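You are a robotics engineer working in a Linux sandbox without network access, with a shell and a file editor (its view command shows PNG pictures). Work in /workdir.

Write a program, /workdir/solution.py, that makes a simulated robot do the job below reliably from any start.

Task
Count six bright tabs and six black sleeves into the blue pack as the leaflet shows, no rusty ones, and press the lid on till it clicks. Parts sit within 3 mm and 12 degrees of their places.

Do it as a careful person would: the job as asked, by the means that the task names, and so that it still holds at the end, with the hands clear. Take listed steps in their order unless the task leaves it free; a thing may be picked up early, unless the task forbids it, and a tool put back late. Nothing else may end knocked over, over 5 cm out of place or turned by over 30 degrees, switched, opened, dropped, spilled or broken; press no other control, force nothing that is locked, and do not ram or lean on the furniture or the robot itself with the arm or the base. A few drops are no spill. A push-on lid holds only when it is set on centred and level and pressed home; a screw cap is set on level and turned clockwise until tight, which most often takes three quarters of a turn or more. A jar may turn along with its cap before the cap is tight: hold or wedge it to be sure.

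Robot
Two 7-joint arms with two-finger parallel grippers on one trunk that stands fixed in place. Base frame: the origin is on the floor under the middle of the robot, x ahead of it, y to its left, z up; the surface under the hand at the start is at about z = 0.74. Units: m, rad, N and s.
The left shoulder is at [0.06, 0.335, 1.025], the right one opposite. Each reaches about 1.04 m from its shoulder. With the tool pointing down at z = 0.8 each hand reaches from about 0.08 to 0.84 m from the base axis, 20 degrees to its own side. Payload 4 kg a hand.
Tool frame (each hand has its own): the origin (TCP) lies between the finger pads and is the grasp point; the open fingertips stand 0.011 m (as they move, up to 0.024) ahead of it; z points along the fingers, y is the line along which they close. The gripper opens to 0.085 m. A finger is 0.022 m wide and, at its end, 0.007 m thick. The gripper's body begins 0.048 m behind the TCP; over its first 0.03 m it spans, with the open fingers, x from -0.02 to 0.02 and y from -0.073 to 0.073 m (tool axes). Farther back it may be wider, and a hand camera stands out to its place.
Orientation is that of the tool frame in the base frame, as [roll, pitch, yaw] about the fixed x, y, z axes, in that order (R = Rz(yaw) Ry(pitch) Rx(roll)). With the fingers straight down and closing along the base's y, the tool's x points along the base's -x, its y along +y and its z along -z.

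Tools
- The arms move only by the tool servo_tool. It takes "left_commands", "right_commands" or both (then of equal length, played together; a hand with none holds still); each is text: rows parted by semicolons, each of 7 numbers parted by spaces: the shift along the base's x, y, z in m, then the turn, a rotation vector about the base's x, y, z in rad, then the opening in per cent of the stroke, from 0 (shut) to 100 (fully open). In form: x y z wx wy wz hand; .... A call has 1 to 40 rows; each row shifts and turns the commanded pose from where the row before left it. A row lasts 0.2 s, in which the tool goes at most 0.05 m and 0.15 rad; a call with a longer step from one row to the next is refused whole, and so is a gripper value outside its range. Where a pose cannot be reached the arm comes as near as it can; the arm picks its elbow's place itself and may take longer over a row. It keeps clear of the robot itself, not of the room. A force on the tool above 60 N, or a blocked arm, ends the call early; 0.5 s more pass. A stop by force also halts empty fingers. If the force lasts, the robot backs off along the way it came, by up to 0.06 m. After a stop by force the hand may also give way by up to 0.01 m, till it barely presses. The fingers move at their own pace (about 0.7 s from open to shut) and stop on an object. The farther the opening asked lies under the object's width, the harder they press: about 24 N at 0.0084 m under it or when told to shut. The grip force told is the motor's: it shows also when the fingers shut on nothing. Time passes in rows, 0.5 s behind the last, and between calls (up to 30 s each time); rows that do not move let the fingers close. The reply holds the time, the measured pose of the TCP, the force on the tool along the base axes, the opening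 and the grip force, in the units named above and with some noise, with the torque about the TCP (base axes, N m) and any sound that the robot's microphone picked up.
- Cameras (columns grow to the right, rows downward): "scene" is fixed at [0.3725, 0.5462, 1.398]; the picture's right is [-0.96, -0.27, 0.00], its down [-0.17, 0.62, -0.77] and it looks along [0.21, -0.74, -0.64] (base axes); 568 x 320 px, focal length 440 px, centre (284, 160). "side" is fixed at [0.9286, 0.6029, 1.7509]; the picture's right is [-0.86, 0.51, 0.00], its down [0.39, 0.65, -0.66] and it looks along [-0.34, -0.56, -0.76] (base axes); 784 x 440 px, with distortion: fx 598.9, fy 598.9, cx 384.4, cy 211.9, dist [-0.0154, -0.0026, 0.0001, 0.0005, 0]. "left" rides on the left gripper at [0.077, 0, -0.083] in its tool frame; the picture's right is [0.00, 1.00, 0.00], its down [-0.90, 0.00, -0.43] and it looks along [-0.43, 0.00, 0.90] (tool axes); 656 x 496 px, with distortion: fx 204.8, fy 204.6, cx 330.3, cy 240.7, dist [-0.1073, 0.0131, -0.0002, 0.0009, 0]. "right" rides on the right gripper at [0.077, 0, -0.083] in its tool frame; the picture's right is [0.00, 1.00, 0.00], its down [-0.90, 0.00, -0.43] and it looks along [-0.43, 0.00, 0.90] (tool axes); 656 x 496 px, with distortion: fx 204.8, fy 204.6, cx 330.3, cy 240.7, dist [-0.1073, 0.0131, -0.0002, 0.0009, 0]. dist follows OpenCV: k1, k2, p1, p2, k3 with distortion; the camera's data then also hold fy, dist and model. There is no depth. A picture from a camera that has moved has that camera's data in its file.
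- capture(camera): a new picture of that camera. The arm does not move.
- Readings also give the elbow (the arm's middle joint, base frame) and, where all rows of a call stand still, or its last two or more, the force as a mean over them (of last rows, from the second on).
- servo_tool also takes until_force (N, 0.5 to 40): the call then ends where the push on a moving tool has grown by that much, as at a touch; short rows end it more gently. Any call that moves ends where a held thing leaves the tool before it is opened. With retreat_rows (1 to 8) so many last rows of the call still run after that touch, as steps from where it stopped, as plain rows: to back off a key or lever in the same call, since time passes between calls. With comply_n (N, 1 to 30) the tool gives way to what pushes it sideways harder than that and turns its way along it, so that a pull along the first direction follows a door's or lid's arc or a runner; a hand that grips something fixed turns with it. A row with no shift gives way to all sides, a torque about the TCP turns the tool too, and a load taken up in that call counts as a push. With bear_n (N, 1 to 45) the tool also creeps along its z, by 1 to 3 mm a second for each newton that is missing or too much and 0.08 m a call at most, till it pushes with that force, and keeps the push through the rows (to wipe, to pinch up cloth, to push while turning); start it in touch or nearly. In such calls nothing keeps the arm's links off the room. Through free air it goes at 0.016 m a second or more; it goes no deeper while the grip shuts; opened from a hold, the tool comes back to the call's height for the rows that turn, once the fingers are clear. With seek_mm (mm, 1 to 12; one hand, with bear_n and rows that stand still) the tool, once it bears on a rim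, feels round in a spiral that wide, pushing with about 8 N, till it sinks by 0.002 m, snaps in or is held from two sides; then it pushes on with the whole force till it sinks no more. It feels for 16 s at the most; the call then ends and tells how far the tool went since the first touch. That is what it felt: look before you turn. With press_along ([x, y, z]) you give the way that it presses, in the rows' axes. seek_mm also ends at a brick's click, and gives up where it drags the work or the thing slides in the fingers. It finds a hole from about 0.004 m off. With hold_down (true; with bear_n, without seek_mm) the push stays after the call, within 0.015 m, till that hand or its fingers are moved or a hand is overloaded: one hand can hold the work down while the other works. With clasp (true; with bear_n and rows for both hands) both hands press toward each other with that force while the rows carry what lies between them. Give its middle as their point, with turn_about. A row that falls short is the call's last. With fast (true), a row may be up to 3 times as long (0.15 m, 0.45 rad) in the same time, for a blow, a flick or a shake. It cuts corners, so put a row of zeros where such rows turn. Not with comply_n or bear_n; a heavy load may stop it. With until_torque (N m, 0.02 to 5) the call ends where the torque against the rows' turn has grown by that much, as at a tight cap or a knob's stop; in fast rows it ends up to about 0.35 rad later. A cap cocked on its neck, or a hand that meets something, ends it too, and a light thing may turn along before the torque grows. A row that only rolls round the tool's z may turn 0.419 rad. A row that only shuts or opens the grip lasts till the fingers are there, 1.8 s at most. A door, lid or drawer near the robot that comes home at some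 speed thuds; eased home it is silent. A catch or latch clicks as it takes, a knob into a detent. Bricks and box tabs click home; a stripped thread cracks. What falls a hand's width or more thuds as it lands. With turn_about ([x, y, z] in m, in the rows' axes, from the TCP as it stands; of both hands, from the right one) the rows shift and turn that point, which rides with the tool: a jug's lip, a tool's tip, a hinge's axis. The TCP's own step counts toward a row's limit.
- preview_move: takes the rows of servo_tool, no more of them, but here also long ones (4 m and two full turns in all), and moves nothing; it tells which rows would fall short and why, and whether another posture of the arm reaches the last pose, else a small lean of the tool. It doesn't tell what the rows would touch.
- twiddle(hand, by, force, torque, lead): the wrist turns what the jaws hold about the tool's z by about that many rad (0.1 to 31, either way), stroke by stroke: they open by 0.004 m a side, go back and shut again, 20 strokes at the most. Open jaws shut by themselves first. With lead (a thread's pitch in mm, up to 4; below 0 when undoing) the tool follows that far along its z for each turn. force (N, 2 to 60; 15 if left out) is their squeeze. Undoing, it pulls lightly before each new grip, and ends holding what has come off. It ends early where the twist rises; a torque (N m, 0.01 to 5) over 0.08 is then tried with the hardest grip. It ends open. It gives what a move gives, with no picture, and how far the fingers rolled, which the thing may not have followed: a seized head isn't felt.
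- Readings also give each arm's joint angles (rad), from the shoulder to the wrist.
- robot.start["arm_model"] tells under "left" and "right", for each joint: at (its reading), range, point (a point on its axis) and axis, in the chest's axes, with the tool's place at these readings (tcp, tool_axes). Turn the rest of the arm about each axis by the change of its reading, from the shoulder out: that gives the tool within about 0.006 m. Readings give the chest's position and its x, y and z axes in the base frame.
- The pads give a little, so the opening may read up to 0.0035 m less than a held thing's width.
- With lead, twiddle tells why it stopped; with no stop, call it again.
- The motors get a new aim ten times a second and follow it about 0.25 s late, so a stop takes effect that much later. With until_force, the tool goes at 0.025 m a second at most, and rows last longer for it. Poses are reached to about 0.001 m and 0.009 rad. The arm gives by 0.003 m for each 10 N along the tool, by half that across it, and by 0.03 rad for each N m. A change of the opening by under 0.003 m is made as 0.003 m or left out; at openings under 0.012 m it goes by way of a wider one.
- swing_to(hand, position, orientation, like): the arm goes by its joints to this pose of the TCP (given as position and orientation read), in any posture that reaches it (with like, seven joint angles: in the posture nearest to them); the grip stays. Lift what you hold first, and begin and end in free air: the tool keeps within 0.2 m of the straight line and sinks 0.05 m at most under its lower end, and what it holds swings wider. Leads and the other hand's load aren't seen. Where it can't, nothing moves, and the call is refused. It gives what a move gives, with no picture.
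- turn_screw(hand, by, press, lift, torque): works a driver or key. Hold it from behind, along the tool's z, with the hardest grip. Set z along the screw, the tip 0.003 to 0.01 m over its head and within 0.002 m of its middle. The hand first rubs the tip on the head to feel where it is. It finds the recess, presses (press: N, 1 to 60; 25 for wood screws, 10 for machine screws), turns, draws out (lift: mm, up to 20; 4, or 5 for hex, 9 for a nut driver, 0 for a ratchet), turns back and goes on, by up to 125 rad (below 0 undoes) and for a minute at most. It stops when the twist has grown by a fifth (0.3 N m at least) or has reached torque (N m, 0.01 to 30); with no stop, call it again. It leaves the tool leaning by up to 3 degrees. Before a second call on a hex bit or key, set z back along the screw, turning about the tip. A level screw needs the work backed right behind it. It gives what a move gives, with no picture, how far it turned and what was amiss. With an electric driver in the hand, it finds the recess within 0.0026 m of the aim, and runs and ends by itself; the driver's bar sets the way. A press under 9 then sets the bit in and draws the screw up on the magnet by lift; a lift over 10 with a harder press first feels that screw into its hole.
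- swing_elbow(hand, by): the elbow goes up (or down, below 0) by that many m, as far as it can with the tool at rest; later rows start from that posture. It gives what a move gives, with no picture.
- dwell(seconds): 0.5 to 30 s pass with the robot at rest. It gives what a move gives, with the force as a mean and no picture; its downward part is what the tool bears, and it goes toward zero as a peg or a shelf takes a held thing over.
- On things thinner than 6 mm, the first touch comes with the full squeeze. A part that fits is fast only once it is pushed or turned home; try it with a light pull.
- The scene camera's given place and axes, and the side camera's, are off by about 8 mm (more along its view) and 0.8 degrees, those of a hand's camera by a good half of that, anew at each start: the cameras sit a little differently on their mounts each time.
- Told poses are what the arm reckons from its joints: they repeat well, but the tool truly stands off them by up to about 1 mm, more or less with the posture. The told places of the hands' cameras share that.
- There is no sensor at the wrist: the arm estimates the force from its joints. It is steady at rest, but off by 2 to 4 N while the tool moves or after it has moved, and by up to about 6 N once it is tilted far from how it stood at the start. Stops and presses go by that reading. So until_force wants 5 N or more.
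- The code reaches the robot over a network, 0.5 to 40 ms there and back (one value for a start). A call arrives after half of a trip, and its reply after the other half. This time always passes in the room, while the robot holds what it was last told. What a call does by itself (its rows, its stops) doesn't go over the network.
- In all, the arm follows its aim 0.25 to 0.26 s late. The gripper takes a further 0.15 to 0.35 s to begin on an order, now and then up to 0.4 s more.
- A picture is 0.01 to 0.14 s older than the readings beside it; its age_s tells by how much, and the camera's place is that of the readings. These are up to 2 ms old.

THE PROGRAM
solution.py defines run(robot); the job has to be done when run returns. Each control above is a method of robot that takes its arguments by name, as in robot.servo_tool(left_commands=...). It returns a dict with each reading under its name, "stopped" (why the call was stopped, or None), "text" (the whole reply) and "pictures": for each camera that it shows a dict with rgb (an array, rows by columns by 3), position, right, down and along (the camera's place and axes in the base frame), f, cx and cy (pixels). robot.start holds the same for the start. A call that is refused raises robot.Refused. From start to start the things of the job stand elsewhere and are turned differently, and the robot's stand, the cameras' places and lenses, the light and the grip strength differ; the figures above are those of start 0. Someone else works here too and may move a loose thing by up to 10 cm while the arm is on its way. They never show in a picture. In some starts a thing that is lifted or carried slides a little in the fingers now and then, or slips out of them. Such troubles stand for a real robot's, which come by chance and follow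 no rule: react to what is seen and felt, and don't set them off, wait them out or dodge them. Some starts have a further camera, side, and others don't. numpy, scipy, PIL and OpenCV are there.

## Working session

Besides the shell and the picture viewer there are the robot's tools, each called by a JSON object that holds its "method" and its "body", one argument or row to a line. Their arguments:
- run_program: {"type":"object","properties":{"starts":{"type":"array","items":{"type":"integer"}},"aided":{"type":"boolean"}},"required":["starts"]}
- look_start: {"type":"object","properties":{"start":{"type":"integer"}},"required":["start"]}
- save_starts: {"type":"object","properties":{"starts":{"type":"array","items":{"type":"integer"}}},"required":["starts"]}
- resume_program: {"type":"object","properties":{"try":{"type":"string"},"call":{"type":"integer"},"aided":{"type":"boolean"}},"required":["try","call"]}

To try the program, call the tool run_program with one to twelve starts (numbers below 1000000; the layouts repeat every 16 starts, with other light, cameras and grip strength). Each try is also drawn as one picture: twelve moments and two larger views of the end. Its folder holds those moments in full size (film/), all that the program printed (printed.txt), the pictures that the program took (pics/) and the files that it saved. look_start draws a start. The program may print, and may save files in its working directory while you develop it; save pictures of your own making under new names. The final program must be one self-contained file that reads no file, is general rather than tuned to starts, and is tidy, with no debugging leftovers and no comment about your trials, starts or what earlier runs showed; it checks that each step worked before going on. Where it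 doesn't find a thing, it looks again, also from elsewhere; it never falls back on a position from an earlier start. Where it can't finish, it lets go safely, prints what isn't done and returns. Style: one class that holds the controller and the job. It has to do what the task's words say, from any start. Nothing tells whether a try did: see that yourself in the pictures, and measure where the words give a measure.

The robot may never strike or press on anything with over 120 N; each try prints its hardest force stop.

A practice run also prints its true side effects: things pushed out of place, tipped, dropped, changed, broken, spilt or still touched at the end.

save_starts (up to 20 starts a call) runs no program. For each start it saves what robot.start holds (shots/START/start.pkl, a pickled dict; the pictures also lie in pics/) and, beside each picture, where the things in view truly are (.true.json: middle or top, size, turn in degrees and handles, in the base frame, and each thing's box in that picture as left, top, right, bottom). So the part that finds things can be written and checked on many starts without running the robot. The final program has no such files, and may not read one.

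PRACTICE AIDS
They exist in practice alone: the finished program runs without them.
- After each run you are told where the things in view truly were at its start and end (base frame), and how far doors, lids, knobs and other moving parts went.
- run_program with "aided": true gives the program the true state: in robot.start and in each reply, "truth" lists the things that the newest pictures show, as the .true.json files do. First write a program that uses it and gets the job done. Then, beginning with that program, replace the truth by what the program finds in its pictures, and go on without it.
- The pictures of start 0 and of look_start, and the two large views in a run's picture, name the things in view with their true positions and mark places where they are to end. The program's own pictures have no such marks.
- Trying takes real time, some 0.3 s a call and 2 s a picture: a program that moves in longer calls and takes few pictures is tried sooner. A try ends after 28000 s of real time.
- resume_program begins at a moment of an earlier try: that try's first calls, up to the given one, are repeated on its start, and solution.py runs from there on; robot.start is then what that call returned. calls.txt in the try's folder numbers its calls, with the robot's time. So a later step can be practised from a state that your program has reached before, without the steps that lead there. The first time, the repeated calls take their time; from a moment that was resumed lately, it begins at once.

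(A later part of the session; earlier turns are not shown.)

```bash
cd /workdir && wc -l src/*.py && cat src/3_job.py
```

```text
  673 src/1_vision.py
  169 src/2_reach.py
  771 src/3_job.py
 1613 total


# Stops for pictures over a hand's half of the board: distance from the middle, v, z and the wrist's twist.
SURVEY = [(0.0, -0.03, 0.9, 0.15), (0.0, 0.1, 0.9, 0.15), (0.2, 0.1, 0.9, 0.3), (0.2, -0.03, 0.9, 0.3),
          (0.21, -0.045, 0.82, 0.15), (0.135, -0.045, 0.82, 0.15), (0.035, -0.045, 0.82, 0.15)]
BACKWARD_LOOK = [(0.09, -0.03, 0.82, 3.6)]
WIDER_SURVEY = [(0.3, 0.1, 0.88, 1.0), (0.3, -0.05, 0.9, 4.6), (0.25, -0.2, 0.92, 2.4), (0.05, -0.15, 0.92, 3.0),
                (0.08, 0.08, 0.88, 1.8)]

# Offsets along and across the pack at which a part that catches is tried.
FEELING = np.array([(0, 0), (1, 0), (-1, 0), (0, 1), (0, -1), (2, 0), (-2, 0), (0, 2), (0, -2), (1, 1), (-1, -1),
                    (1, -1), (-1, 1), (3, 0), (-3, 0), (4, 0), (-4, 0)]) * 0.0015
WORKING_ROOM = 0.07
MOST_STEPS, MOST_SETBACKS = 70, 16


class Packer:
    """The controller of both arms, and the job. A step that doesn't work out raises RuntimeError."""

    def __init__(self, robot):
        self.robot, self.state = robot, robot.start
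        self.gap = dict.fromkeys(SIDE, OPEN)
        self.working = None    # the hand that is out over the table
        self.carrying = None   # the plan for the thing that it holds
        self.failed = []       # tool poses that didn't work out
        self.misses = []       # poses of things that the fingers didn't get
        self.sounds, self.random = "", np.random.default_rng(0)
        self.correction, self.camera = {}, {}
        self.board = self.pack = self.lid = self.fallen_tab = self.last_tab = self.first_stock = None
        self.tabs, self.sleeves = [], []
        self.slots, self.pockets = [False] * len(COLUMNS), [False] * len(COLUMNS)
        self.closed = False

    # Moving and sensing

    def tool(self, hand):
        return frame(self.state[hand + "_position"],
                     Rotation.from_euler("xyz", self.state[hand + "_orientation"]).as_rotvec())

    def fail(self, pose, trouble):
        """Gives up a step, noting the tool's pose so that another is preferred next time."""
        self.failed.append(pose)
        raise RuntimeError(trouble)

    def missed(self, thing):
        return sum(distance(thing.pose, miss) < 0.006 for miss in self.misses)

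    def play(self, hand, rows, **limits):
        """Plays rows of shifts and turns; tells why they were stopped, if they were."""
        for first in range(0, len(rows), 40):
            text = ";".join(" ".join(f"{value:.6f}" for value in (*row, 100 * self.gap[hand] / OPEN))
                            for row in rows[first:first + 40])
            self.state = self.robot.servo_tool(**{hand + "_commands": text}, **limits)
            self.sounds += str(self.state.get("heard", ""))
            if self.state["stopped"]:
                break
        return self.state["stopped"]

    def swing(self, hand, pose, joints):
        self.state = self.robot.swing_to(hand=hand, position=pose[:3, 3].tolist(), like=joints.tolist(),
                                         orientation=Rotation.from_matrix(pose[:3, :3]).as_euler("xyz").tolist())

    def elbow_room(self, hand):
        """How far an elbow is from the wall beside the board, once it is known where that is."""
        return ELBOW_U - apply(inverse(self.board), self.state[hand + "_elbow"])[0] if self.correction else np.inf

    def follow(self, hand, poses):
        """Goes along some poses in stretches too short for the elbow to reach the wall, and tucks it in between."""
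        rows, stopped = rows_along(poses), None
        while np.any(rows) and not stopped:
            count = max(np.sum(np.cumsum(np.abs(rows) @ ELBOW_SWING) < self.elbow_room(hand)), 1)
            stopped, rows = self.play(hand, rows[:count]), rows[count:]
            if (room := self.elbow_room(hand)) < 0.06:
                self.swing(hand, self.tool(hand), self.state[hand + "_joint angles"] + (0.09 - room) * ELBOW_IN)
        return stopped

    def move(self, hand, *targets, step=0.035):
        """Goes through some poses, and makes sure of arriving at the last."""
        for _ in range(3):
            stopped = self.follow(hand, route(hand, [self.tool(hand), *targets], step))
            if stopped and self.carrying and not self.holds(hand):
                raise RuntimeError("a part slipped from the fingers")
            if stopped:
                self.fail(targets[-1], f"the {hand} arm was stopped on its way")
            miss = inverse(targets[-1]) @ self.tool(hand)
            if np.linalg.norm(miss[:3, 3]) < 0.003 and np.linalg.norm(turn_of(miss)) < 0.025:
                return
            targets = targets[-1:]
        self.fail(targets[-1], f"the {hand} arm fell short")

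    def travel(self, hand, target, margin=0.0):
        """Goes up, across above everything on the table, and down to a pose; the other arm makes room first."""
        if self.working not in (None, hand):
            self.park(self.working)
        self.working = hand
        level = max([DECK_Z + 0.018] + [top_of(thing) for thing in self.loose_things()]) + 0.05 + margin
        above = [raised(pose, max(level - pose[2, 3], 0)) for pose in (self.tool(hand), target)]
        boxes, fixed = hand_boxes(self.gap[hand]), fixtures(self.board)
        room = [clearance(pose, boxes, fixed) for pose in route(hand, above, 0.035)]
        if min(room) < min(room[0], room[-1], 0):
            above[1:1] = [placed(pose, np.array([0.55, SIDE[hand] * 0.15, 0.9])) for pose in above]
        self.move(hand, *above, target)

    def park(self, hand):
        """Brings an arm to rest in front of its shoulder, with its elbow up."""
        rest = flat(*REST * (1, SIDE[hand], 1), SIDE[hand] * np.pi / 2) @ DOWN
        if self.working == hand:
            self.travel(hand, rest)
            self.working = None
        if np.abs(self.state[hand + "_joint angles"] - ELBOW_UP).max() > 0.5:
            self.swing(hand, rest, ELBOW_UP)

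    def line_up(self, hand, target):
        """Moves to a pose, then trims the fingertips' place by the arm's smallest steps."""
        self.move(hand, target, step=0.01)
        for _ in range(3):
            miss = np.round(apply(target, (0, 0, 0.035)) - apply(self.tool(hand), (0, 0, 0.035)), 3)[:2]
            if not miss.any():
                break
            self.play(hand, [np.r_[miss, np.zeros(4)], STILL])

    def lower(self, hand, target, beyond=0.0, step=0.0015):
        """Goes straight down to a pose's height, or beyond, till it touches; gives the height that is left."""
        depth = self.tool(hand)[2, 3] - target[2, 3] + beyond
        count = max(int(np.ceil(depth / step)), 1)
        self.play(hand, [(0, 0, -depth / count, 0, 0, 0)] * count + [STILL], until_force=6)
        return self.tool(hand)[2, 3] - target[2, 3]

    def bear(self, hand, rows, force):
        self.play(hand, rows, bear_n=force, press_along=[0, 0, -1])

    def lift(self, hand, height):
        self.move(hand, raised(self.tool(hand), height), step=0.006)

    def grip(self, hand, gap):
        self.gap[hand] = gap
        self.play(hand, [STILL] * 3)

    def holds(self, hand):
        return self.state[hand + "_grasp_force"] > 3 and self.state[hand + "_finger_gap"] > 0.0004

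    def look(self, hand):
        view = make_view(self.robot.capture(camera=hand)["pictures"][hand])
        view.mount = inverse(self.tool(hand)) @ view.told
        view.gap = self.state[hand + "_finger_gap"]
        return self.corrected(hand, view) if hand in self.correction else view

    def corrected(self, hand, view):
        view.pose = view.told @ self.correction[hand]
        hide_fingers(view, view.mount @ self.correction[hand], view.gap)
        return view

    def look_from(self, hand, pose, gap):
        self.gap[hand] = gap
        self.travel(hand, pose)
        return self.look(hand)

    def tour(self, hand, stops):
        side = SIDE[hand]
        poses = [self.board @ flat(-side * u, v, z, np.pi / 2 + side * twist) @ DOWN for u, v, z, twist in stops]
        return [self.look_from(hand, within_reach(hand, pose), OPEN) for pose in poses]

    def look_round(self, pose, stops):
        """Views of a place by the nearer hand, from stops given by height and the wrist's twist."""
        hand = "left" if pose[1, 3] > 0 else "right"
        u, v, _ = np.minimum(apply(inverse(self.board), pose[:3, 3]), (0.33, 0.1, 1))
        return self.tour(hand, [(-SIDE[hand] * u, v, *stop) for stop in stops])

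    def look_down_on(self, thing, preferred):
        """A close view from right above a thing, with the preferred hand if it can; None if neither can."""
        effort, options = self.judge(None, OPEN), []
        for hand, yaw, lean, z in product(SIDE, ALL_ROUND, (-0.2, -0.33), (0.797, 0.812)):
            pose = aimed((0, 0, z), yaw, lean, gap=OPEN)
            pose[:2, 3] += (thing.pose[:3, 3] - apply(pose, self.camera[hand]))[:2]
            options.append((effort(hand, pose) + 2 * (hand != preferred) + 100 * z, hand, pose))
        cost, hand, pose = min(options, key=lambda option: option[0])
        return self.look_from(hand, pose, OPEN) if cost < np.inf else None

    # Finding things

    def find_board(self):
        """Finds the board roughly in the first pictures, else from above with each hand."""
        spots = [spot_board(make_view(picture)) for picture in self.robot.start["pictures"].values()]
        score, self.board = max(spots, key=lambda spot: spot[0])
        for hand in ("right", "left"):
            self.park(hand)
        for hand, x in product(SIDE, (0.45, 0.6)):
            if score < 0.6:
                above = flat(x, SIDE[hand] * 0.15, 1.0, SIDE[hand] * 0.3) @ DOWN
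                spots.append(spot_board(self.look_from(hand, above, OPEN)))
                score, self.board = max(spots, key=lambda spot: spot[0])
        score, self.board = spot_board(self.tour("left", SURVEY[:1])[0])
        if score < 0.4:
            raise RuntimeError("the work board wasn't found")

    def calibrate_camera(self, hand):
        """Finds how a hand's camera sits and where exactly the board is; gives the views taken for that."""
        views = []
        for stops in (SURVEY + BACKWARD_LOOK, WIDER_SURVEY):
            views += self.tour(hand, stops)
            mount = frame(np.mean([view.mount[:3, 3] for view in views], axis=0),
                          np.mean([turn_of(view.mount) for view in views], axis=0))
            result = calibrate(views, mount, views[0].gap)
            if result:
                self.correction[hand], self.board = result
                self.camera[hand] = (mount @ self.correction[hand])[:3, 3]
                self.pack = self.board @ flat(0, PACK_V)
                return [self.corrected(hand, view) for view in views]
        raise RuntimeError(f"the {hand} camera doesn't make out the work board")

    def take_stock(self):
        """Looks over the whole work place, and again from elsewhere while something is missing."""
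        if not self.correction:
            self.find_board()
        hands, views = sorted(SIDE, key=lambda hand: hand != self.working), []
        for hand in hands:
            views += self.tour(hand, SURVEY) if hand in self.correction else self.calibrate_camera(hand)
        told, views = views, registered(views, self.board)
        if np.mean([0 < distance(view.pose, other.pose) < 0.004 for view, other in zip(views, told)]) < 0.4:
            self.correction, self.first_stock, self.last_tab = {}, None, None
            raise RuntimeError("the work board isn't where it was")
        self.lid, sleeves = None, self.sleeves
        for hand in (*reversed(hands), None):
            self.look_for_lid(views)
            self.count(views)
            found = [self.lid, self.list_sleeves(views, sleeves), self.list_tabs(views)]
            if all(found) or not hand:
                break
            views += registered(self.tour(hand, WIDER_SURVEY), self.board)
        if not self.first_stock:
            self.first_stock = SimpleNamespace(views=views, things=deepcopy(self.loose_things()))

    def count(self, views):
        """Strikes from the tally the packed parts that some views show to be missing, unless the lid may hide them."""
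        if not self.filled() or self.lid and clearance(self.lid.pose, own_box(self.lid), self.packed_things()) > 0.02:
            for column in range(len(COLUMNS)):
                self.slots[column] &= shows_tab(views, self.seat(column, SLOT_V, TAB_HALF)) is not False
                self.pockets[column] &= shows_sleeve(views, self.seat(column, POCKET_V, SLEEVE_HALF)) is not False

    def list_tabs(self, views):
        """Finds the tabs that aren't packed, doubting those that the fingers missed; tells whether there are enough.

        A lost tab that doesn't show is sought where the last one was picked up.
        """
        self.tabs, self.fallen_tab = [tab for tab in find_tabs(views, self.board) if self.missed(tab) < 2], None
        missing = self.slots.count(False) - sum(not tab.rusty for tab in self.tabs)
        if missing <= 0 or not self.last_tab:
            return missing <= 0
        empty = [self.seat(column, SLOT_V, TAB_HALF) for column, full in enumerate(self.slots) if not full]
        seats = [seat for seat in empty if shows_tab(views, seat)]
        fallen = find_fallen_tabs(views, self.first_stock, self.board, self.loose_things(), seats)
        fallen.append(SimpleNamespace(pose=self.last_tab.pose, half=TAB_HALF, share=0.25))
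        likeliest = max(fallen, key=lambda tab: tab.share / (1 + self.missed(tab) ** 2))
        if any(likeliest.pose is seat for seat in seats):
            self.slots[self.column_of(likeliest.pose)] = True
            return self.list_tabs(views)
        self.fallen_tab, likeliest.seen_flat = likeliest, False
        return likeliest.share > 0.3

    def list_sleeves(self, views, earlier):
        """Finds the sleeves that aren't packed; tells whether there are enough."""
        self.sleeves = []
        for sleeve in find_sleeves([without_things(view, self.packed_things()) for view in views], self.board):
            column = self.column_of(sleeve.pose)
            if upright(sleeve) and distance(sleeve.pose, self.seat(column, POCKET_V, SLEEVE_HALF)) < 0.003:
                self.pockets[column] = True
                continue
            self.sleeves.append(sleeve)
            sleeve.awkward = not upright(sleeve)
            same = [other for other in earlier if not upright(other) and distance(other.pose, sleeve.pose) < 0.11]
            if same and not upright(sleeve):
                sleeve.pose = facing(sleeve.pose, same[0].pose[:3, 2])
        return len(self.sleeves) >= self.pockets.count(False)

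    def look_for_lid(self, views):
        """Looks closely at the places where the lid may be, till it is found; adds to the views."""
        for guess in guess_lid(views, self.board) + [self.lid_seat()]:
< truncated lines 283-463 >
... 0, yaw)[:3, 0] for yaw in ALL_ROUND]
        ways = []
        for shift, aside, hand, yaw in product(shifts, (0, -0.003, 0.003), SIDE, ALL_ROUND[::6]):
            ends = [self.board @ aimed(start + way, yaw) for way in (0.003 * unit(shift) + (0, aside, 0), shift)]
            poses, goal = route(hand, ends, 0.004), frame(self.board[:3, :3] @ shift) @ tab.pose
            cost = max(effort(hand, pose) for pose in (*poses, raised(ends[1], BOARD_Z + 0.001 - start[2])))
            if cost < np.inf and np.linalg.norm(shift) > 0.008:
                cost += 300 * (shift[1] + 2 * abs(aside))
                ways.append(SimpleNamespace(thing=tab, hand=hand, gap=gap, poses=poses, goal=goal, cost=cost))
        return self.easiest(ways)

    # Handling

    def hover(self, way, height):
        """Brings the open hand above a thing, in the planned hold, and looks."""
        return self.look_from(way.hand, raised(way.thing.pose @ way.hold, height), way.gap)

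    def approach(self, hand, target, gap):
        """Lines the hand up just above a pose, with its fingers at an opening."""
        self.gap[hand] = gap
        if hand != self.working or np.abs(target - self.tool(hand)).max() > 0.05:
            self.travel(hand, raised(target, 0.03))
        if abs(self.state[hand + "_finger_gap"] - gap) > 0.002:
            self.grip(hand, gap)
        self.line_up(hand, raised(target, 0.02))

    def pick(self, way):
        hand, target = way.hand, way.thing.pose @ way.hold
        self.approach(hand, target, way.gap)
        blocked = self.lower(hand, target, step=0.003) > 0.002
        if not blocked:
            self.carrying = way
            self.grip(hand, max(2 * way.thing.half[1] - 0.008, 0))
        if blocked or not self.holds(hand):
            self.misses.append(way.thing.pose)
            self.fail(target, "the fingers met something on their way down" if blocked else "the fingers found nothing")

    def pick_sleeve(self, way):
        before = raised(way.thing.pose @ way.hold @ frame((0, 0, -0.025)), 0.015)
        self.refit(way.thing, self.look_from(way.hand, before, way.gap + 0.015))
        self.pick(way)

    def pick_lid(self, way):
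        if self.lid.level:
            seen = find_lid([self.hover(way, height) for height in (0.07, 0.035)], self.lid.pose, self.board)
            if not seen or distance(seen.pose, self.lid.pose) > 0.008:
                self.fail(self.tool(way.hand), "the lid isn't where it was")
            self.lid.pose = seen.pose
        self.pick(way)

    def release(self):
        way, self.carrying = self.carrying, None
        self.grip(way.hand, max(way.gap, 0.014))
        self.lift(way.hand, 0.035)

    def set_down(self, way):
        """Carries the held thing to a free spot; the longer it is, the more its height there may be off."""
        target, play = way.goal @ way.hold, 0.08 * way.thing.half.max()
        self.lift(way.hand, 0.02)
        self.travel(way.hand, raised(target, 0.025), margin=4 * play)
        if self.lower(way.hand, target, beyond=play, step=0.002) > 0.005 + play:
            self.fail(target, "something is in the way at the free spot")
        self.release()
        way.thing.pose, way.thing.awkward, way.thing.level = way.goal, way.goal[2, 2] < 0.5, True

    def insert(self, way, depth, beyond):
        """Carries the held thing to the pack and lowers it into its place, feeling for that if it catches."""
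        hand, place = way.hand, inverse(self.pack) @ way.goal
        self.lift(hand, 0.02)
        self.travel(hand, raised(way.goal @ way.hold, depth + 0.02))
        if way.thing is not self.lid and self.tool(hand)[2, 2] < -0.7:
            self.find_pack(self.look(hand))
        for offset in FEELING:
            target = self.pack @ flat(*offset) @ place @ way.hold
            self.line_up(hand, raised(target, depth + 0.008))
            if not self.holds(hand):
                raise RuntimeError("a part slipped from the fingers")
            if self.lower(hand, target, beyond) < depth - 0.0033:
                self.release()
                return
            self.lift(hand, 0.008)
        self.fail(target, "a part doesn't go into its place")

    def pack_part(self, way, row):
        """Puts the held tab or sleeve into the pack, and looks whether it stands there."""
        self.insert(way, DECK_Z - PACK_SEAT_Z, beyond=0.003)
        column = self.column_of(way.goal)
        shows, v = (shows_tab, SLOT_V) if row is self.slots else (shows_sleeve, POCKET_V)
        view, = self.tour(way.hand, [(-SIDE[way.hand] * COLUMNS[column], PACK_V + v - 0.018, 0.82, 0.15)])
        self.find_pack(view)
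        row[column] = bool(shows([view], self.seat(column, v, way.thing.half)))
        if not row[column]:
            raise RuntimeError("a part isn't seen in its place")
        self.count([view])

    def move_aside(self, things):
        """Takes the first of some sleeves or lids that can be reached to a free spot; tells whether one could."""
        way = next(filter(None, map(self.plan_aside, things)), None)
        if way:
            if way.thing is self.lid:
                self.pick_lid(way)
            else:
                self.pick_sleeve(way)
            self.set_down(way)
        return bool(way)

    def make_room(self, things, trouble):
        """Moves the nearest sleeve or the lid, else a packed sleeve, away from things that the hands can't get at."""
        def near(others):
            rooms = [(clearance(other.pose, own_box(other), things), other) for other in others
                     if other and all(other is not thing for thing in things)]
            return [other for room, other in ranked(rooms) if room < WORKING_ROOM]

        if self.move_aside(near([*self.sleeves, self.lid])):
            return
        for sleeve in near(thing for thing in self.packed_things() if thing.half is SLEEVE_HALF)[:1]:
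            self.pockets[self.column_of(sleeve.pose)] = False
            self.sleeves.append(sleeve)
            if self.move_aside([sleeve]):
                return
        raise RuntimeError(trouble)

    def slide(self, way):
        """Drags a flat tab along under the fingertips, as far as they go without catching."""
        hand, start = way.hand, way.poses[0]
        self.approach(hand, start, way.gap)
        if self.lower(hand, start, beyond=0.001) > 0.003:
            self.fail(start, "the fingers met something on their way down")
        self.bear(hand, [STILL] * 4 + rows_along(way.poses), 6)
        way.thing.pose = placed(way.goal, way.goal[:3, 3] + (self.tool(hand) - way.poses[-1])[:3, 3])
        self.lift(hand, 0.035)

    def let_go(self):
        """Puts back what the working hand holds, lifts it clear and brings it to rest."""
        way = self.carrying
        if way and self.holds(way.hand):
            origin = way.thing.pose @ way.hold
            if distance(origin, self.tool(way.hand)) > 0.005:
                self.travel(way.hand, raised(origin, 0.03))
                self.line_up(way.hand, raised(origin, 0.02))
                self.lower(way.hand, origin)
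        if way:
            self.release()
        if self.working:
            self.park(self.working)

    # The job

    def pack_tab(self):
        bright = [tab for tab in self.tabs if not tab.rusty]
        way = self.easiest(self.plan(tab, TAB_GRASPS, self.next_seat(tab, self.slots, SLOT_V)) for tab in bright)
        if not way:
            self.make_room([self.fallen_tab] if self.fallen_tab else bright, "no bright tab was found within reach")
            return
        tab = way.thing
        board = sight(self.hover(way, 0.025), self.board, RACK_EDGES)
        if board is None:
            self.fail(self.tool(way.hand), "the rack isn't where it was")
        tab.pose = board @ inverse(self.board) @ tab.pose
        self.pick(way)
        self.tabs, self.last_tab = [other for other in self.tabs if other is not tab], tab
        self.pack_part(way, self.slots)

    def rescue_tab(self):
        """Takes a fallen tab one step on: to lie flat, to overhang an edge, into the pack; tells whether it could."""
        tab = self.fallen_tab
        views = registered(self.look_round(tab.pose, [(0.82, twist) for twist in (0.15, 1.2, 2.3, 3.4)]), self.board)
        if seen := find_flat_tab(views, self.board, tab.pose):
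            if seen.rusty:
                self.misses.append(tab.pose)
                raise RuntimeError("the tab that lies loose is a rusty one")
            tab.pose, tab.seen_flat = seen.pose, True
            if way := self.plan(tab, OVERHANG_GRASPS, self.next_seat(tab, self.slots, SLOT_V)):
                self.pick(way)
                self.fallen_tab, self.last_tab = None, tab
                self.pack_part(way, self.slots)
            elif way := self.plan_slide(tab) or self.plan_clearing(tab):
                self.slide(way)
        elif tab.seen_flat:
            raise RuntimeError("the fallen tab isn't where it was")
        elif way := self.plan_tipping(tab):
            self.pick(way)
            self.set_down(way)
            self.take_stock()
        elif way := self.plan_clearing(tab):
            self.slide(way)
            self.take_stock()
        return bool(way)

    def pack_sleeve(self):
        """Packs a standing sleeve whose oval is plain from above; else fetches an awkward one to a free spot.

        Sleeves that have fallen onto the pack come first, while there is still room for the fingers.
        """
        def way_in(sleeve):
            return self.plan(sleeve, SLEEVE_GRASPS, self.next_seat(sleeve, self.pockets, POCKET_V))

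        sleeves = self.sleeves[:self.pockets.count(False)]
        sleeves = [sleeve for sleeve in sleeves
                   if within(apply(inverse(self.pack), sleeve.pose[:3, 3]), (0, 0), DECK_HALF, 0.01)] or sleeves
        way = self.easiest(way_in(sleeve) for sleeve in sleeves if not sleeve.awkward)
        if not way:
            if not self.move_aside(sorted(sleeves, key=upright, reverse=True)):
                self.make_room(sleeves, "no sleeve was found within reach")
            return
        sleeve = way.thing
        view = self.look_down_on(sleeve, way.hand)
        seen = view and self.refit(sleeve, view)
        if seen:
            sleeve.pose = seen.pose
        way = seen and seen.share > 0.88 and way_in(sleeve)
        if not way:
            sleeve.awkward = True
            return
        self.pick_sleeve(way)
        if self.state[way.hand + "_finger_gap"] > 2 * SLEEVE_HALF[1] + 0.00095:
            raise RuntimeError("a sleeve isn't held across its narrow side")
        self.sleeves = [other for other in self.sleeves if other is not sleeve]
        self.pack_part(way, self.pockets)

    def put_lid_on(self):
        """Sets the lid on and presses it home; first turns it over or takes it to a free spot, if that is needed."""
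        if not self.lid:
            raise RuntimeError("the lid wasn't found")
        way = self.lid.level and self.plan(self.lid, LID_GRASPS, turned([self.lid_seat()], 2))
        if way and self.feels_lid_top(way):
            place = inverse(self.pack) @ way.goal
            self.find_pack(self.look_from(way.hand, raised(way.goal @ way.hold, 0.03), way.gap))
            way.goal = self.pack @ place
            self.pick_lid(way)
            self.sounds = ""
            self.insert(way, DECK_Z - LID_SEAT_Z, beyond=-0.003)
            self.lid.pose = self.lid_seat()
            self.press_lid(way.hand)
        elif not (way and self.turn_lid_over()) and not self.move_aside([self.lid]):
            self.make_room([self.lid], "the lid is out of reach")

    def feels_lid_top(self, way):
        """Tells by a touch with shut fingers whether the lid lies the right way up."""
        inside = self.lid.pose @ way.hold @ frame((0, 0, -0.012))
        self.approach(way.hand, raised(inside, 0.008), 0)
        met = self.lower(way.hand, inside, step=0.002) > LID_HALF[2] / 3
        self.lift(way.hand, 0.03)
        return met

    def turn_lid_over(self):
        """Stands the lid on one end, so far past upright that it tips onto its rim; tells whether it could."""
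        goals = [spot @ TIPPING @ flat(0, 0, 0, yaw) for spot in self.lid_spots() for yaw in (0, np.pi)]
        if way := self.plan(self.lid, LID_END_GRASPS, goals):
            self.pick_lid(way)
            self.move(way.hand, raised(self.tool(way.hand), 0.19), raised(way.goal @ way.hold, 0.09))
            self.set_down(way)
            self.take_stock()
        return bool(way)

    def press_lid(self, hand):
        """Presses on the lid's middle with shut fingers till it clicks; if it doesn't, eases it off the nest's rim."""
        self.grip(hand, 0)
        top = within_reach(hand, self.lid_seat() @ aimed(UP * LID_HALF[2], np.pi / 2 * (1 + SIDE[hand])))
        for nudge in (0, -0.001, 0.001):
            self.move(hand, raised(top, 0.012))
            if self.lower(hand, top, beyond=0.004) > 0.005:
                raise RuntimeError("the lid sits too high to be pressed")
            if nudge:
                self.bear(hand, [np.r_[nudge * self.pack[:3, 1], 0, 0, 0]] * 3, 5)
            for force in (15, 30, 45):
                self.bear(hand, [STILL] * 10, force)
                self.closed = "snap" in self.sounds or "click" in self.sounds
                if self.closed:
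                    break
            self.lift(hand, 0.03)
            if self.closed:
                return
        raise RuntimeError("the lid didn't click")

    def step(self):
        if self.fallen_tab and self.rescue_tab():
            return
        if not all(self.slots):
            self.pack_tab()
        elif not all(self.pockets):
            self.pack_sleeve()
        else:
            self.put_lid_on()

    def attempt(self, *actions):
        """Does some actions in turn; tells whether they all worked out."""
        try:
            for action in actions:
                action()
        except (RuntimeError, self.robot.Refused) as trouble:
            print(f"Setback: {trouble}.")
            return False
        return True

    def work(self):
        """Packs step by step; after a setback it lets go and takes stock again."""
        worked, setbacks = False, 0
        for _ in range(MOST_STEPS):
            worked = self.attempt(self.step) if worked else self.attempt(self.let_go, self.take_stock)
            setbacks += not worked
            if self.closed or setbacks > MOST_SETBACKS:
                break
        if not any(self.attempt(self.let_go) for _ in range(3)):
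            print("Not done: the hands aren't clear.")
        if self.closed:
            print("Done: six tabs and six sleeves are packed, and the lid clicked.")
        else:
            print(f"Not done: {self.slots.count(False)} tabs and {self.pockets.count(False)} sleeves are missing "
                  "from the pack, and the lid isn't pressed on.")


def run(robot):
    Packer(robot).work()
```

```bash
cd /workdir && sed -n 280,475p src/3_job.py
```

```text
                self.lid = find_lid(close, guess, self.board)
                views += registered(close, self.board)

    def find_pack(self, view):
        """Corrects the pack's pose, which has some play in its nest, from a close view."""
        seen = sight(without_things(view, self.packed_things()), self.pack, PACK_EDGES)
        if seen is None:
            self.fail(self.tool(self.working), "the pack isn't seen in its nest")
        self.pack = raised(seen, -seen[2, 3])

    def refit(self, sleeve, view):
        """Corrects a sleeve's place from a close view; gives the sleeve as that view alone shows it."""
        if upright(sleeve):
            seen = fit_standing([view], self.board, sleeve.pose[:3, 3])
        else:
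            seen = fit_lying([view], sleeve.pose)
        if seen.share < 0.5 or distance(seen.pose, sleeve.pose) > 0.009:
            self.fail(self.tool(self.working), "a sleeve isn't where it was")
        position = np.r_[seen.pose[:2, 3], sleeve.pose[2, 3]]
        sleeve.pose = placed(sleeve.pose if upright(sleeve) else seen.pose, position)
        return seen

    # Planning

    def filled(self):
        return all(self.slots + self.pockets)

    def seat(self, column, v, half):
        return self.pack @ flat(COLUMNS[column], v, PACK_SEAT_Z + half[2])

    def lid_seat(self):
        return self.pack @ flat(0, 0, LID_SEAT_Z + LID_HALF[2])

    def column_of(self, pose):
        return np.argmin(np.abs(np.subtract(COLUMNS, (inverse(self.pack) @ pose)[0, 3])))

    def next_seat(self, thing, row, v):
        """The empty place of a row for a thing, both ways round: on the thing's side, from the middle outward."""
        side = np.sign((inverse(self.pack) @ thing.pose)[0, 3])
        empty = sorted(np.flatnonzero(np.logical_not(row)), key=lambda i: (COLUMNS[i] * side < 0, abs(COLUMNS[i])))
        seats = [self.seat(column, v, thing.half) for column in empty]
        free = [seat for seat in seats if clearance(seat, own_box(thing), self.loose_things(but=thing)) > 0]
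        return turned(free[:1], 2)

    def packed_things(self):
        return [SimpleNamespace(pose=self.seat(column, v, half), half=half)
                for row, v, half in ((self.slots, SLOT_V, TAB_HALF), (self.pockets, POCKET_V, SLEEVE_HALF))
                for column in np.flatnonzero(row)]

    def loose_things(self, but=None):
        things = *self.packed_things(), *self.tabs, *self.sleeves, self.lid, self.fallen_tab
        return [thing for thing in things if thing and thing is not but]

    def free_spots(self, thing, z, rows=(-0.15, -0.195, -0.24)):
        """Poses at a height, in front of the board unless rows of v are given, where a thing has room."""
        spots = [self.board @ flat(u, v, z) for u in np.arange(-4, 5) * 0.05 for v in rows]
        for other in self.loose_things(but=thing):
            room = WORKING_ROOM if other is self.fallen_tab else 0.03
            spots = [spot for spot in spots if clearance(spot, own_box(thing), [other]) > room]
        return [spot for spot in spots
                if all(strain(hand, spot @ aimed((0, 0, 0), -np.pi / 2)) < np.inf for hand in SIDE)]

    def lid_spots(self):
        return turned(self.free_spots(self.lid, TABLE_Z + LID_HALF[2], (-0.175, -0.22)), 2)

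    def judge(self, thing, gap):
        """A function that rates a hand's pose at work on a thing: infinite if out of reach or in collision."""
        boxes, fixed, loose = hand_boxes(gap), fixtures(self.board), self.loose_things(but=thing)

        def effort(hand, pose):
            awkward = strain(hand, pose)
            if awkward == np.inf or clearance(pose, boxes, fixed) < 0.0005:
                return np.inf
            room = clearance(pose, boxes, loose)
            lean = np.linalg.norm(pose[:2, 2]) + 2 * abs(pose[2, 1])
            failures = sum(distance(pose, other) < 0.05 and np.abs(pose - other).max() < 0.14 for other in self.failed)
            if room < 0.0015 or failures > 2:
                return np.inf
            return awkward + 3 * lean + 5 * np.exp(-room / 0.003) + failures ** 2

        return effort

    def plan(self, thing, ways_to_hold, goals):
        """The easiest hand and hold for taking a thing to one of some goals; None if there is no way."""
        holds, gap = ways_to_hold
        effort, best = self.judge(thing, gap), None
        picks = [(effort(hand, thing.pose @ hold) + 0.2 * (hand != self.working)
                  + np.linalg.norm(apply(hold, (0, 0, tip_depth(gap)))) / thing.half.max(), hand, hold)
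                 for hand in SIDE for hold in holds]
        for first, hand, hold in sorted(picks, key=lambda pick: pick[0]):
            if first >= (best.first + 0.5 if best else np.inf):
                break
            for goal in goals:
                turn = abs(split(hand, goal @ hold)[6] - split(hand, thing.pose @ hold)[6])
                cost = first + effort(hand, goal @ hold) + 0.15 * turn
                if cost < (best.cost if best else np.inf):
                    best = SimpleNamespace(thing=thing, hand=hand, hold=hold, gap=gap, goal=goal,
                                           first=first, cost=cost)
        return best

    def easiest(self, ways):
        return min(filter(None, ways), key=lambda way: way.cost + 2 * (way.hand != self.working), default=None)

    def plan_aside(self, thing):
        """A way to take the lid or a sleeve to a free spot, a lying sleeve so that it stands or can be stood up."""
        if thing is self.lid:
            return self.plan(thing, ANY_LID_GRASPS, self.lid_spots())
        standing = turned(self.free_spots(thing, TABLE_Z + SLEEVE_HALF[2]), 12)
        way = self.plan(thing, STANDING_GRASPS if upright(thing) else RAISING_GRASPS, standing)
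        if way or upright(thing):
            return way
        holds, gap = RAISING_GRASPS
        effort = self.judge(thing, gap)
        rated = [(min(effort(hand, spot @ LYING @ hold) for hand in SIDE for hold in holds), spot @ LYING)
                 for spot in turned(self.free_spots(thing, TABLE_Z + SLEEVE_HALF[1]), 12)]
        lying = [spot for _, spot in ranked(rated)[:12]]
        return self.plan(thing, LYING_GRASPS, lying) or self.plan(thing, WIDE_GRASPS, lying)

    def plan_tipping(self, tab):
        """A way to pinch a tab that stands on edge or leans, and to tip it over near the board's front edge."""
        closing = tab.pose[:3, 1 if abs(tab.pose[2, 1]) < 0.75 else 0]
        level = inverse(tab.pose) @ flat(*tab.pose[:3, 3], np.arctan2(-closing[0], closing[1]))
        holds = [level @ hold for hold in grasps(np.arange(-4, 6) * 0.0015, [0], shifts=np.arange(-3, 4) * 0.004)]
        spots = self.free_spots(tab, BOARD_Z + top_of(tab) - tab.pose[2, 3] + 0.007, [-0.085])
        tipped = [spot @ flat(0, 0, 0, np.pi / 2) @ frame(turn=(roll, 0, 0)) @ inverse(level)
                  for spot in turned(spots, 2) for roll in (-0.35, 0.35)]
        ways = (self.plan(tab, ([hold for hold in holds if bite(hold) > share], 0.018), tipped)
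                for share in (0.55, 0.3, 0.1))
        return next(filter(None, ways), None)

    def handy_overhangs(self, tab):
        """The poses over an edge from which a flat tab could be packed, with their costs, the easiest first."""
        holds, gap = OVERHANG_GRASPS
        effort, seats = self.judge(tab, gap), self.next_seat(tab, self.slots, SLOT_V)
        packing = [(hand, hold, min((effort(hand, seat @ hold) for seat in seats), default=np.inf))
                   for hand in SIDE for hold in holds[::2]]
        return ranked((min(effort(hand, goal @ hold) + cost for hand, hold, cost in packing)
                       + 30 * distance(goal, tab.pose) + abs(yaw_of(goal @ inverse(tab.pose))), goal)
                      for goal in overhangs(self.board, tab))

    def plan_slide(self, tab):
        """A way to slide a flat tab to an edge, by a point where it is turned; None if no sampled one is free.

        The fingers turn farther than the tab has to, since it slips under them.
        """
        holds, gap = SLIDING_HOLDS
        effort, things = self.judge(tab, gap), fixtures(self.board) + self.loose_things(but=tab)

        def free(hand, hold, pose):
            lying = pose @ inverse(hold)
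            return (floor_height(apply(inverse(self.board) @ lying, 0.0015 * CORNERS)).min() > lying[2, 3] - 0.001
                    and clearance(lying, own_box(tab), things) > -0.0015 and effort(hand, pose) < np.inf)

        starts = [(hand, hold) for hand in SIDE for hold in holds if effort(hand, tab.pose @ hold) < np.inf]
        ends, random, ways = self.handy_overhangs(tab), self.random, []
        for _ in range(4000 if starts and ends else 0):
            hand, hold = starts[random.integers(len(starts))]
            cost, goal = ends[int(len(ends) * random.random() ** 3)]
            turning = tab.pose[:3, 3] + self.board[:3, :2] @ random.normal(0, (0.03, 0.1)) * random.random() ** 2
            swung = flat(0, 0, 0, np.clip(1.4 * yaw_of(goal @ inverse(tab.pose)), -3, 3)) @ tab.pose
            stops = turning, apply(goal, (0, 0, -0.004)), goal[:3, 3]
            corners = [tab.pose @ hold, placed(tab.pose, turning) @ hold] + [placed(swung, p) @ hold for p in stops]
            short_way = abs(split(hand, corners[-1])[6] - split(hand, corners[0])[6]) < np.pi
            if len(ways) < 60 and short_way and all(free(hand, hold, corner) for corner in corners[1:]):
                poses = route(hand, corners, 0.004)
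                if all(free(hand, hold, pose) for pose in poses[2:]):
                    off_middle = np.hypot(*hold[::2, 3])
                    cost += max(effort(hand, pose) for pose in poses) + 0.05 * len(poses) + 300 * off_middle
                    ways.append(SimpleNamespace(thing=tab, hand=hand, gap=gap, poses=poses, goal=goal, cost=cost))
        return self.easiest(ways)

    def plan_clearing(self, tab):
        """A straight way to slide a tab off what it leans on or, once it is down, by a lane beside the pack."""
        gap, start = SLIDING_HOLDS[1], apply(inverse(self.board), np.r_[tab.pose[:2, 3], top_of(tab) + 0.0005])
        effort, lane = self.judge(tab, gap), np.copysign(LANE_U, start[0])
        if tab.seen_flat and start[2] < FENCE_Z:
            shifts = [(lane, v, start[2]) - start for v in (-0.08, max(start[1], 0.02))]
        else:
            shifts = [0.026 * flat(0, 0, 0, yaw)[:3, 0] for yaw in ALL_ROUND]
        ways = []
        for shift, aside, hand, yaw in product(shifts, (0, -0.003, 0.003), SIDE, ALL_ROUND[::6]):
            ends = [self.board @ aimed(start + way, yaw) for way in (0.003 * unit(shift) + (0, aside, 0), shift)]
            poses, goal = route(hand, ends, 0.004), frame(self.board[:3, :3] @ shift) @ tab.pose
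            cost = max(effort(hand, pose) for pose in (*poses, raised(ends[1], BOARD_Z + 0.001 - start[2])))
            if cost < np.inf and np.linalg.norm(shift) > 0.008:
                cost += 300 * (shift[1] + 2 * abs(aside))
                ways.append(SimpleNamespace(thing=tab, hand=hand, gap=gap, poses=poses, goal=goal, cost=cost))
        return self.easiest(ways)

    # Handling

    def hover(self, way, height):
        """Brings the open hand above a thing, in the planned hold, and looks."""
        return self.look_from(way.hand, raised(way.thing.pose @ way.hold, height), way.gap)

    def approach(self, hand, target, gap):
```

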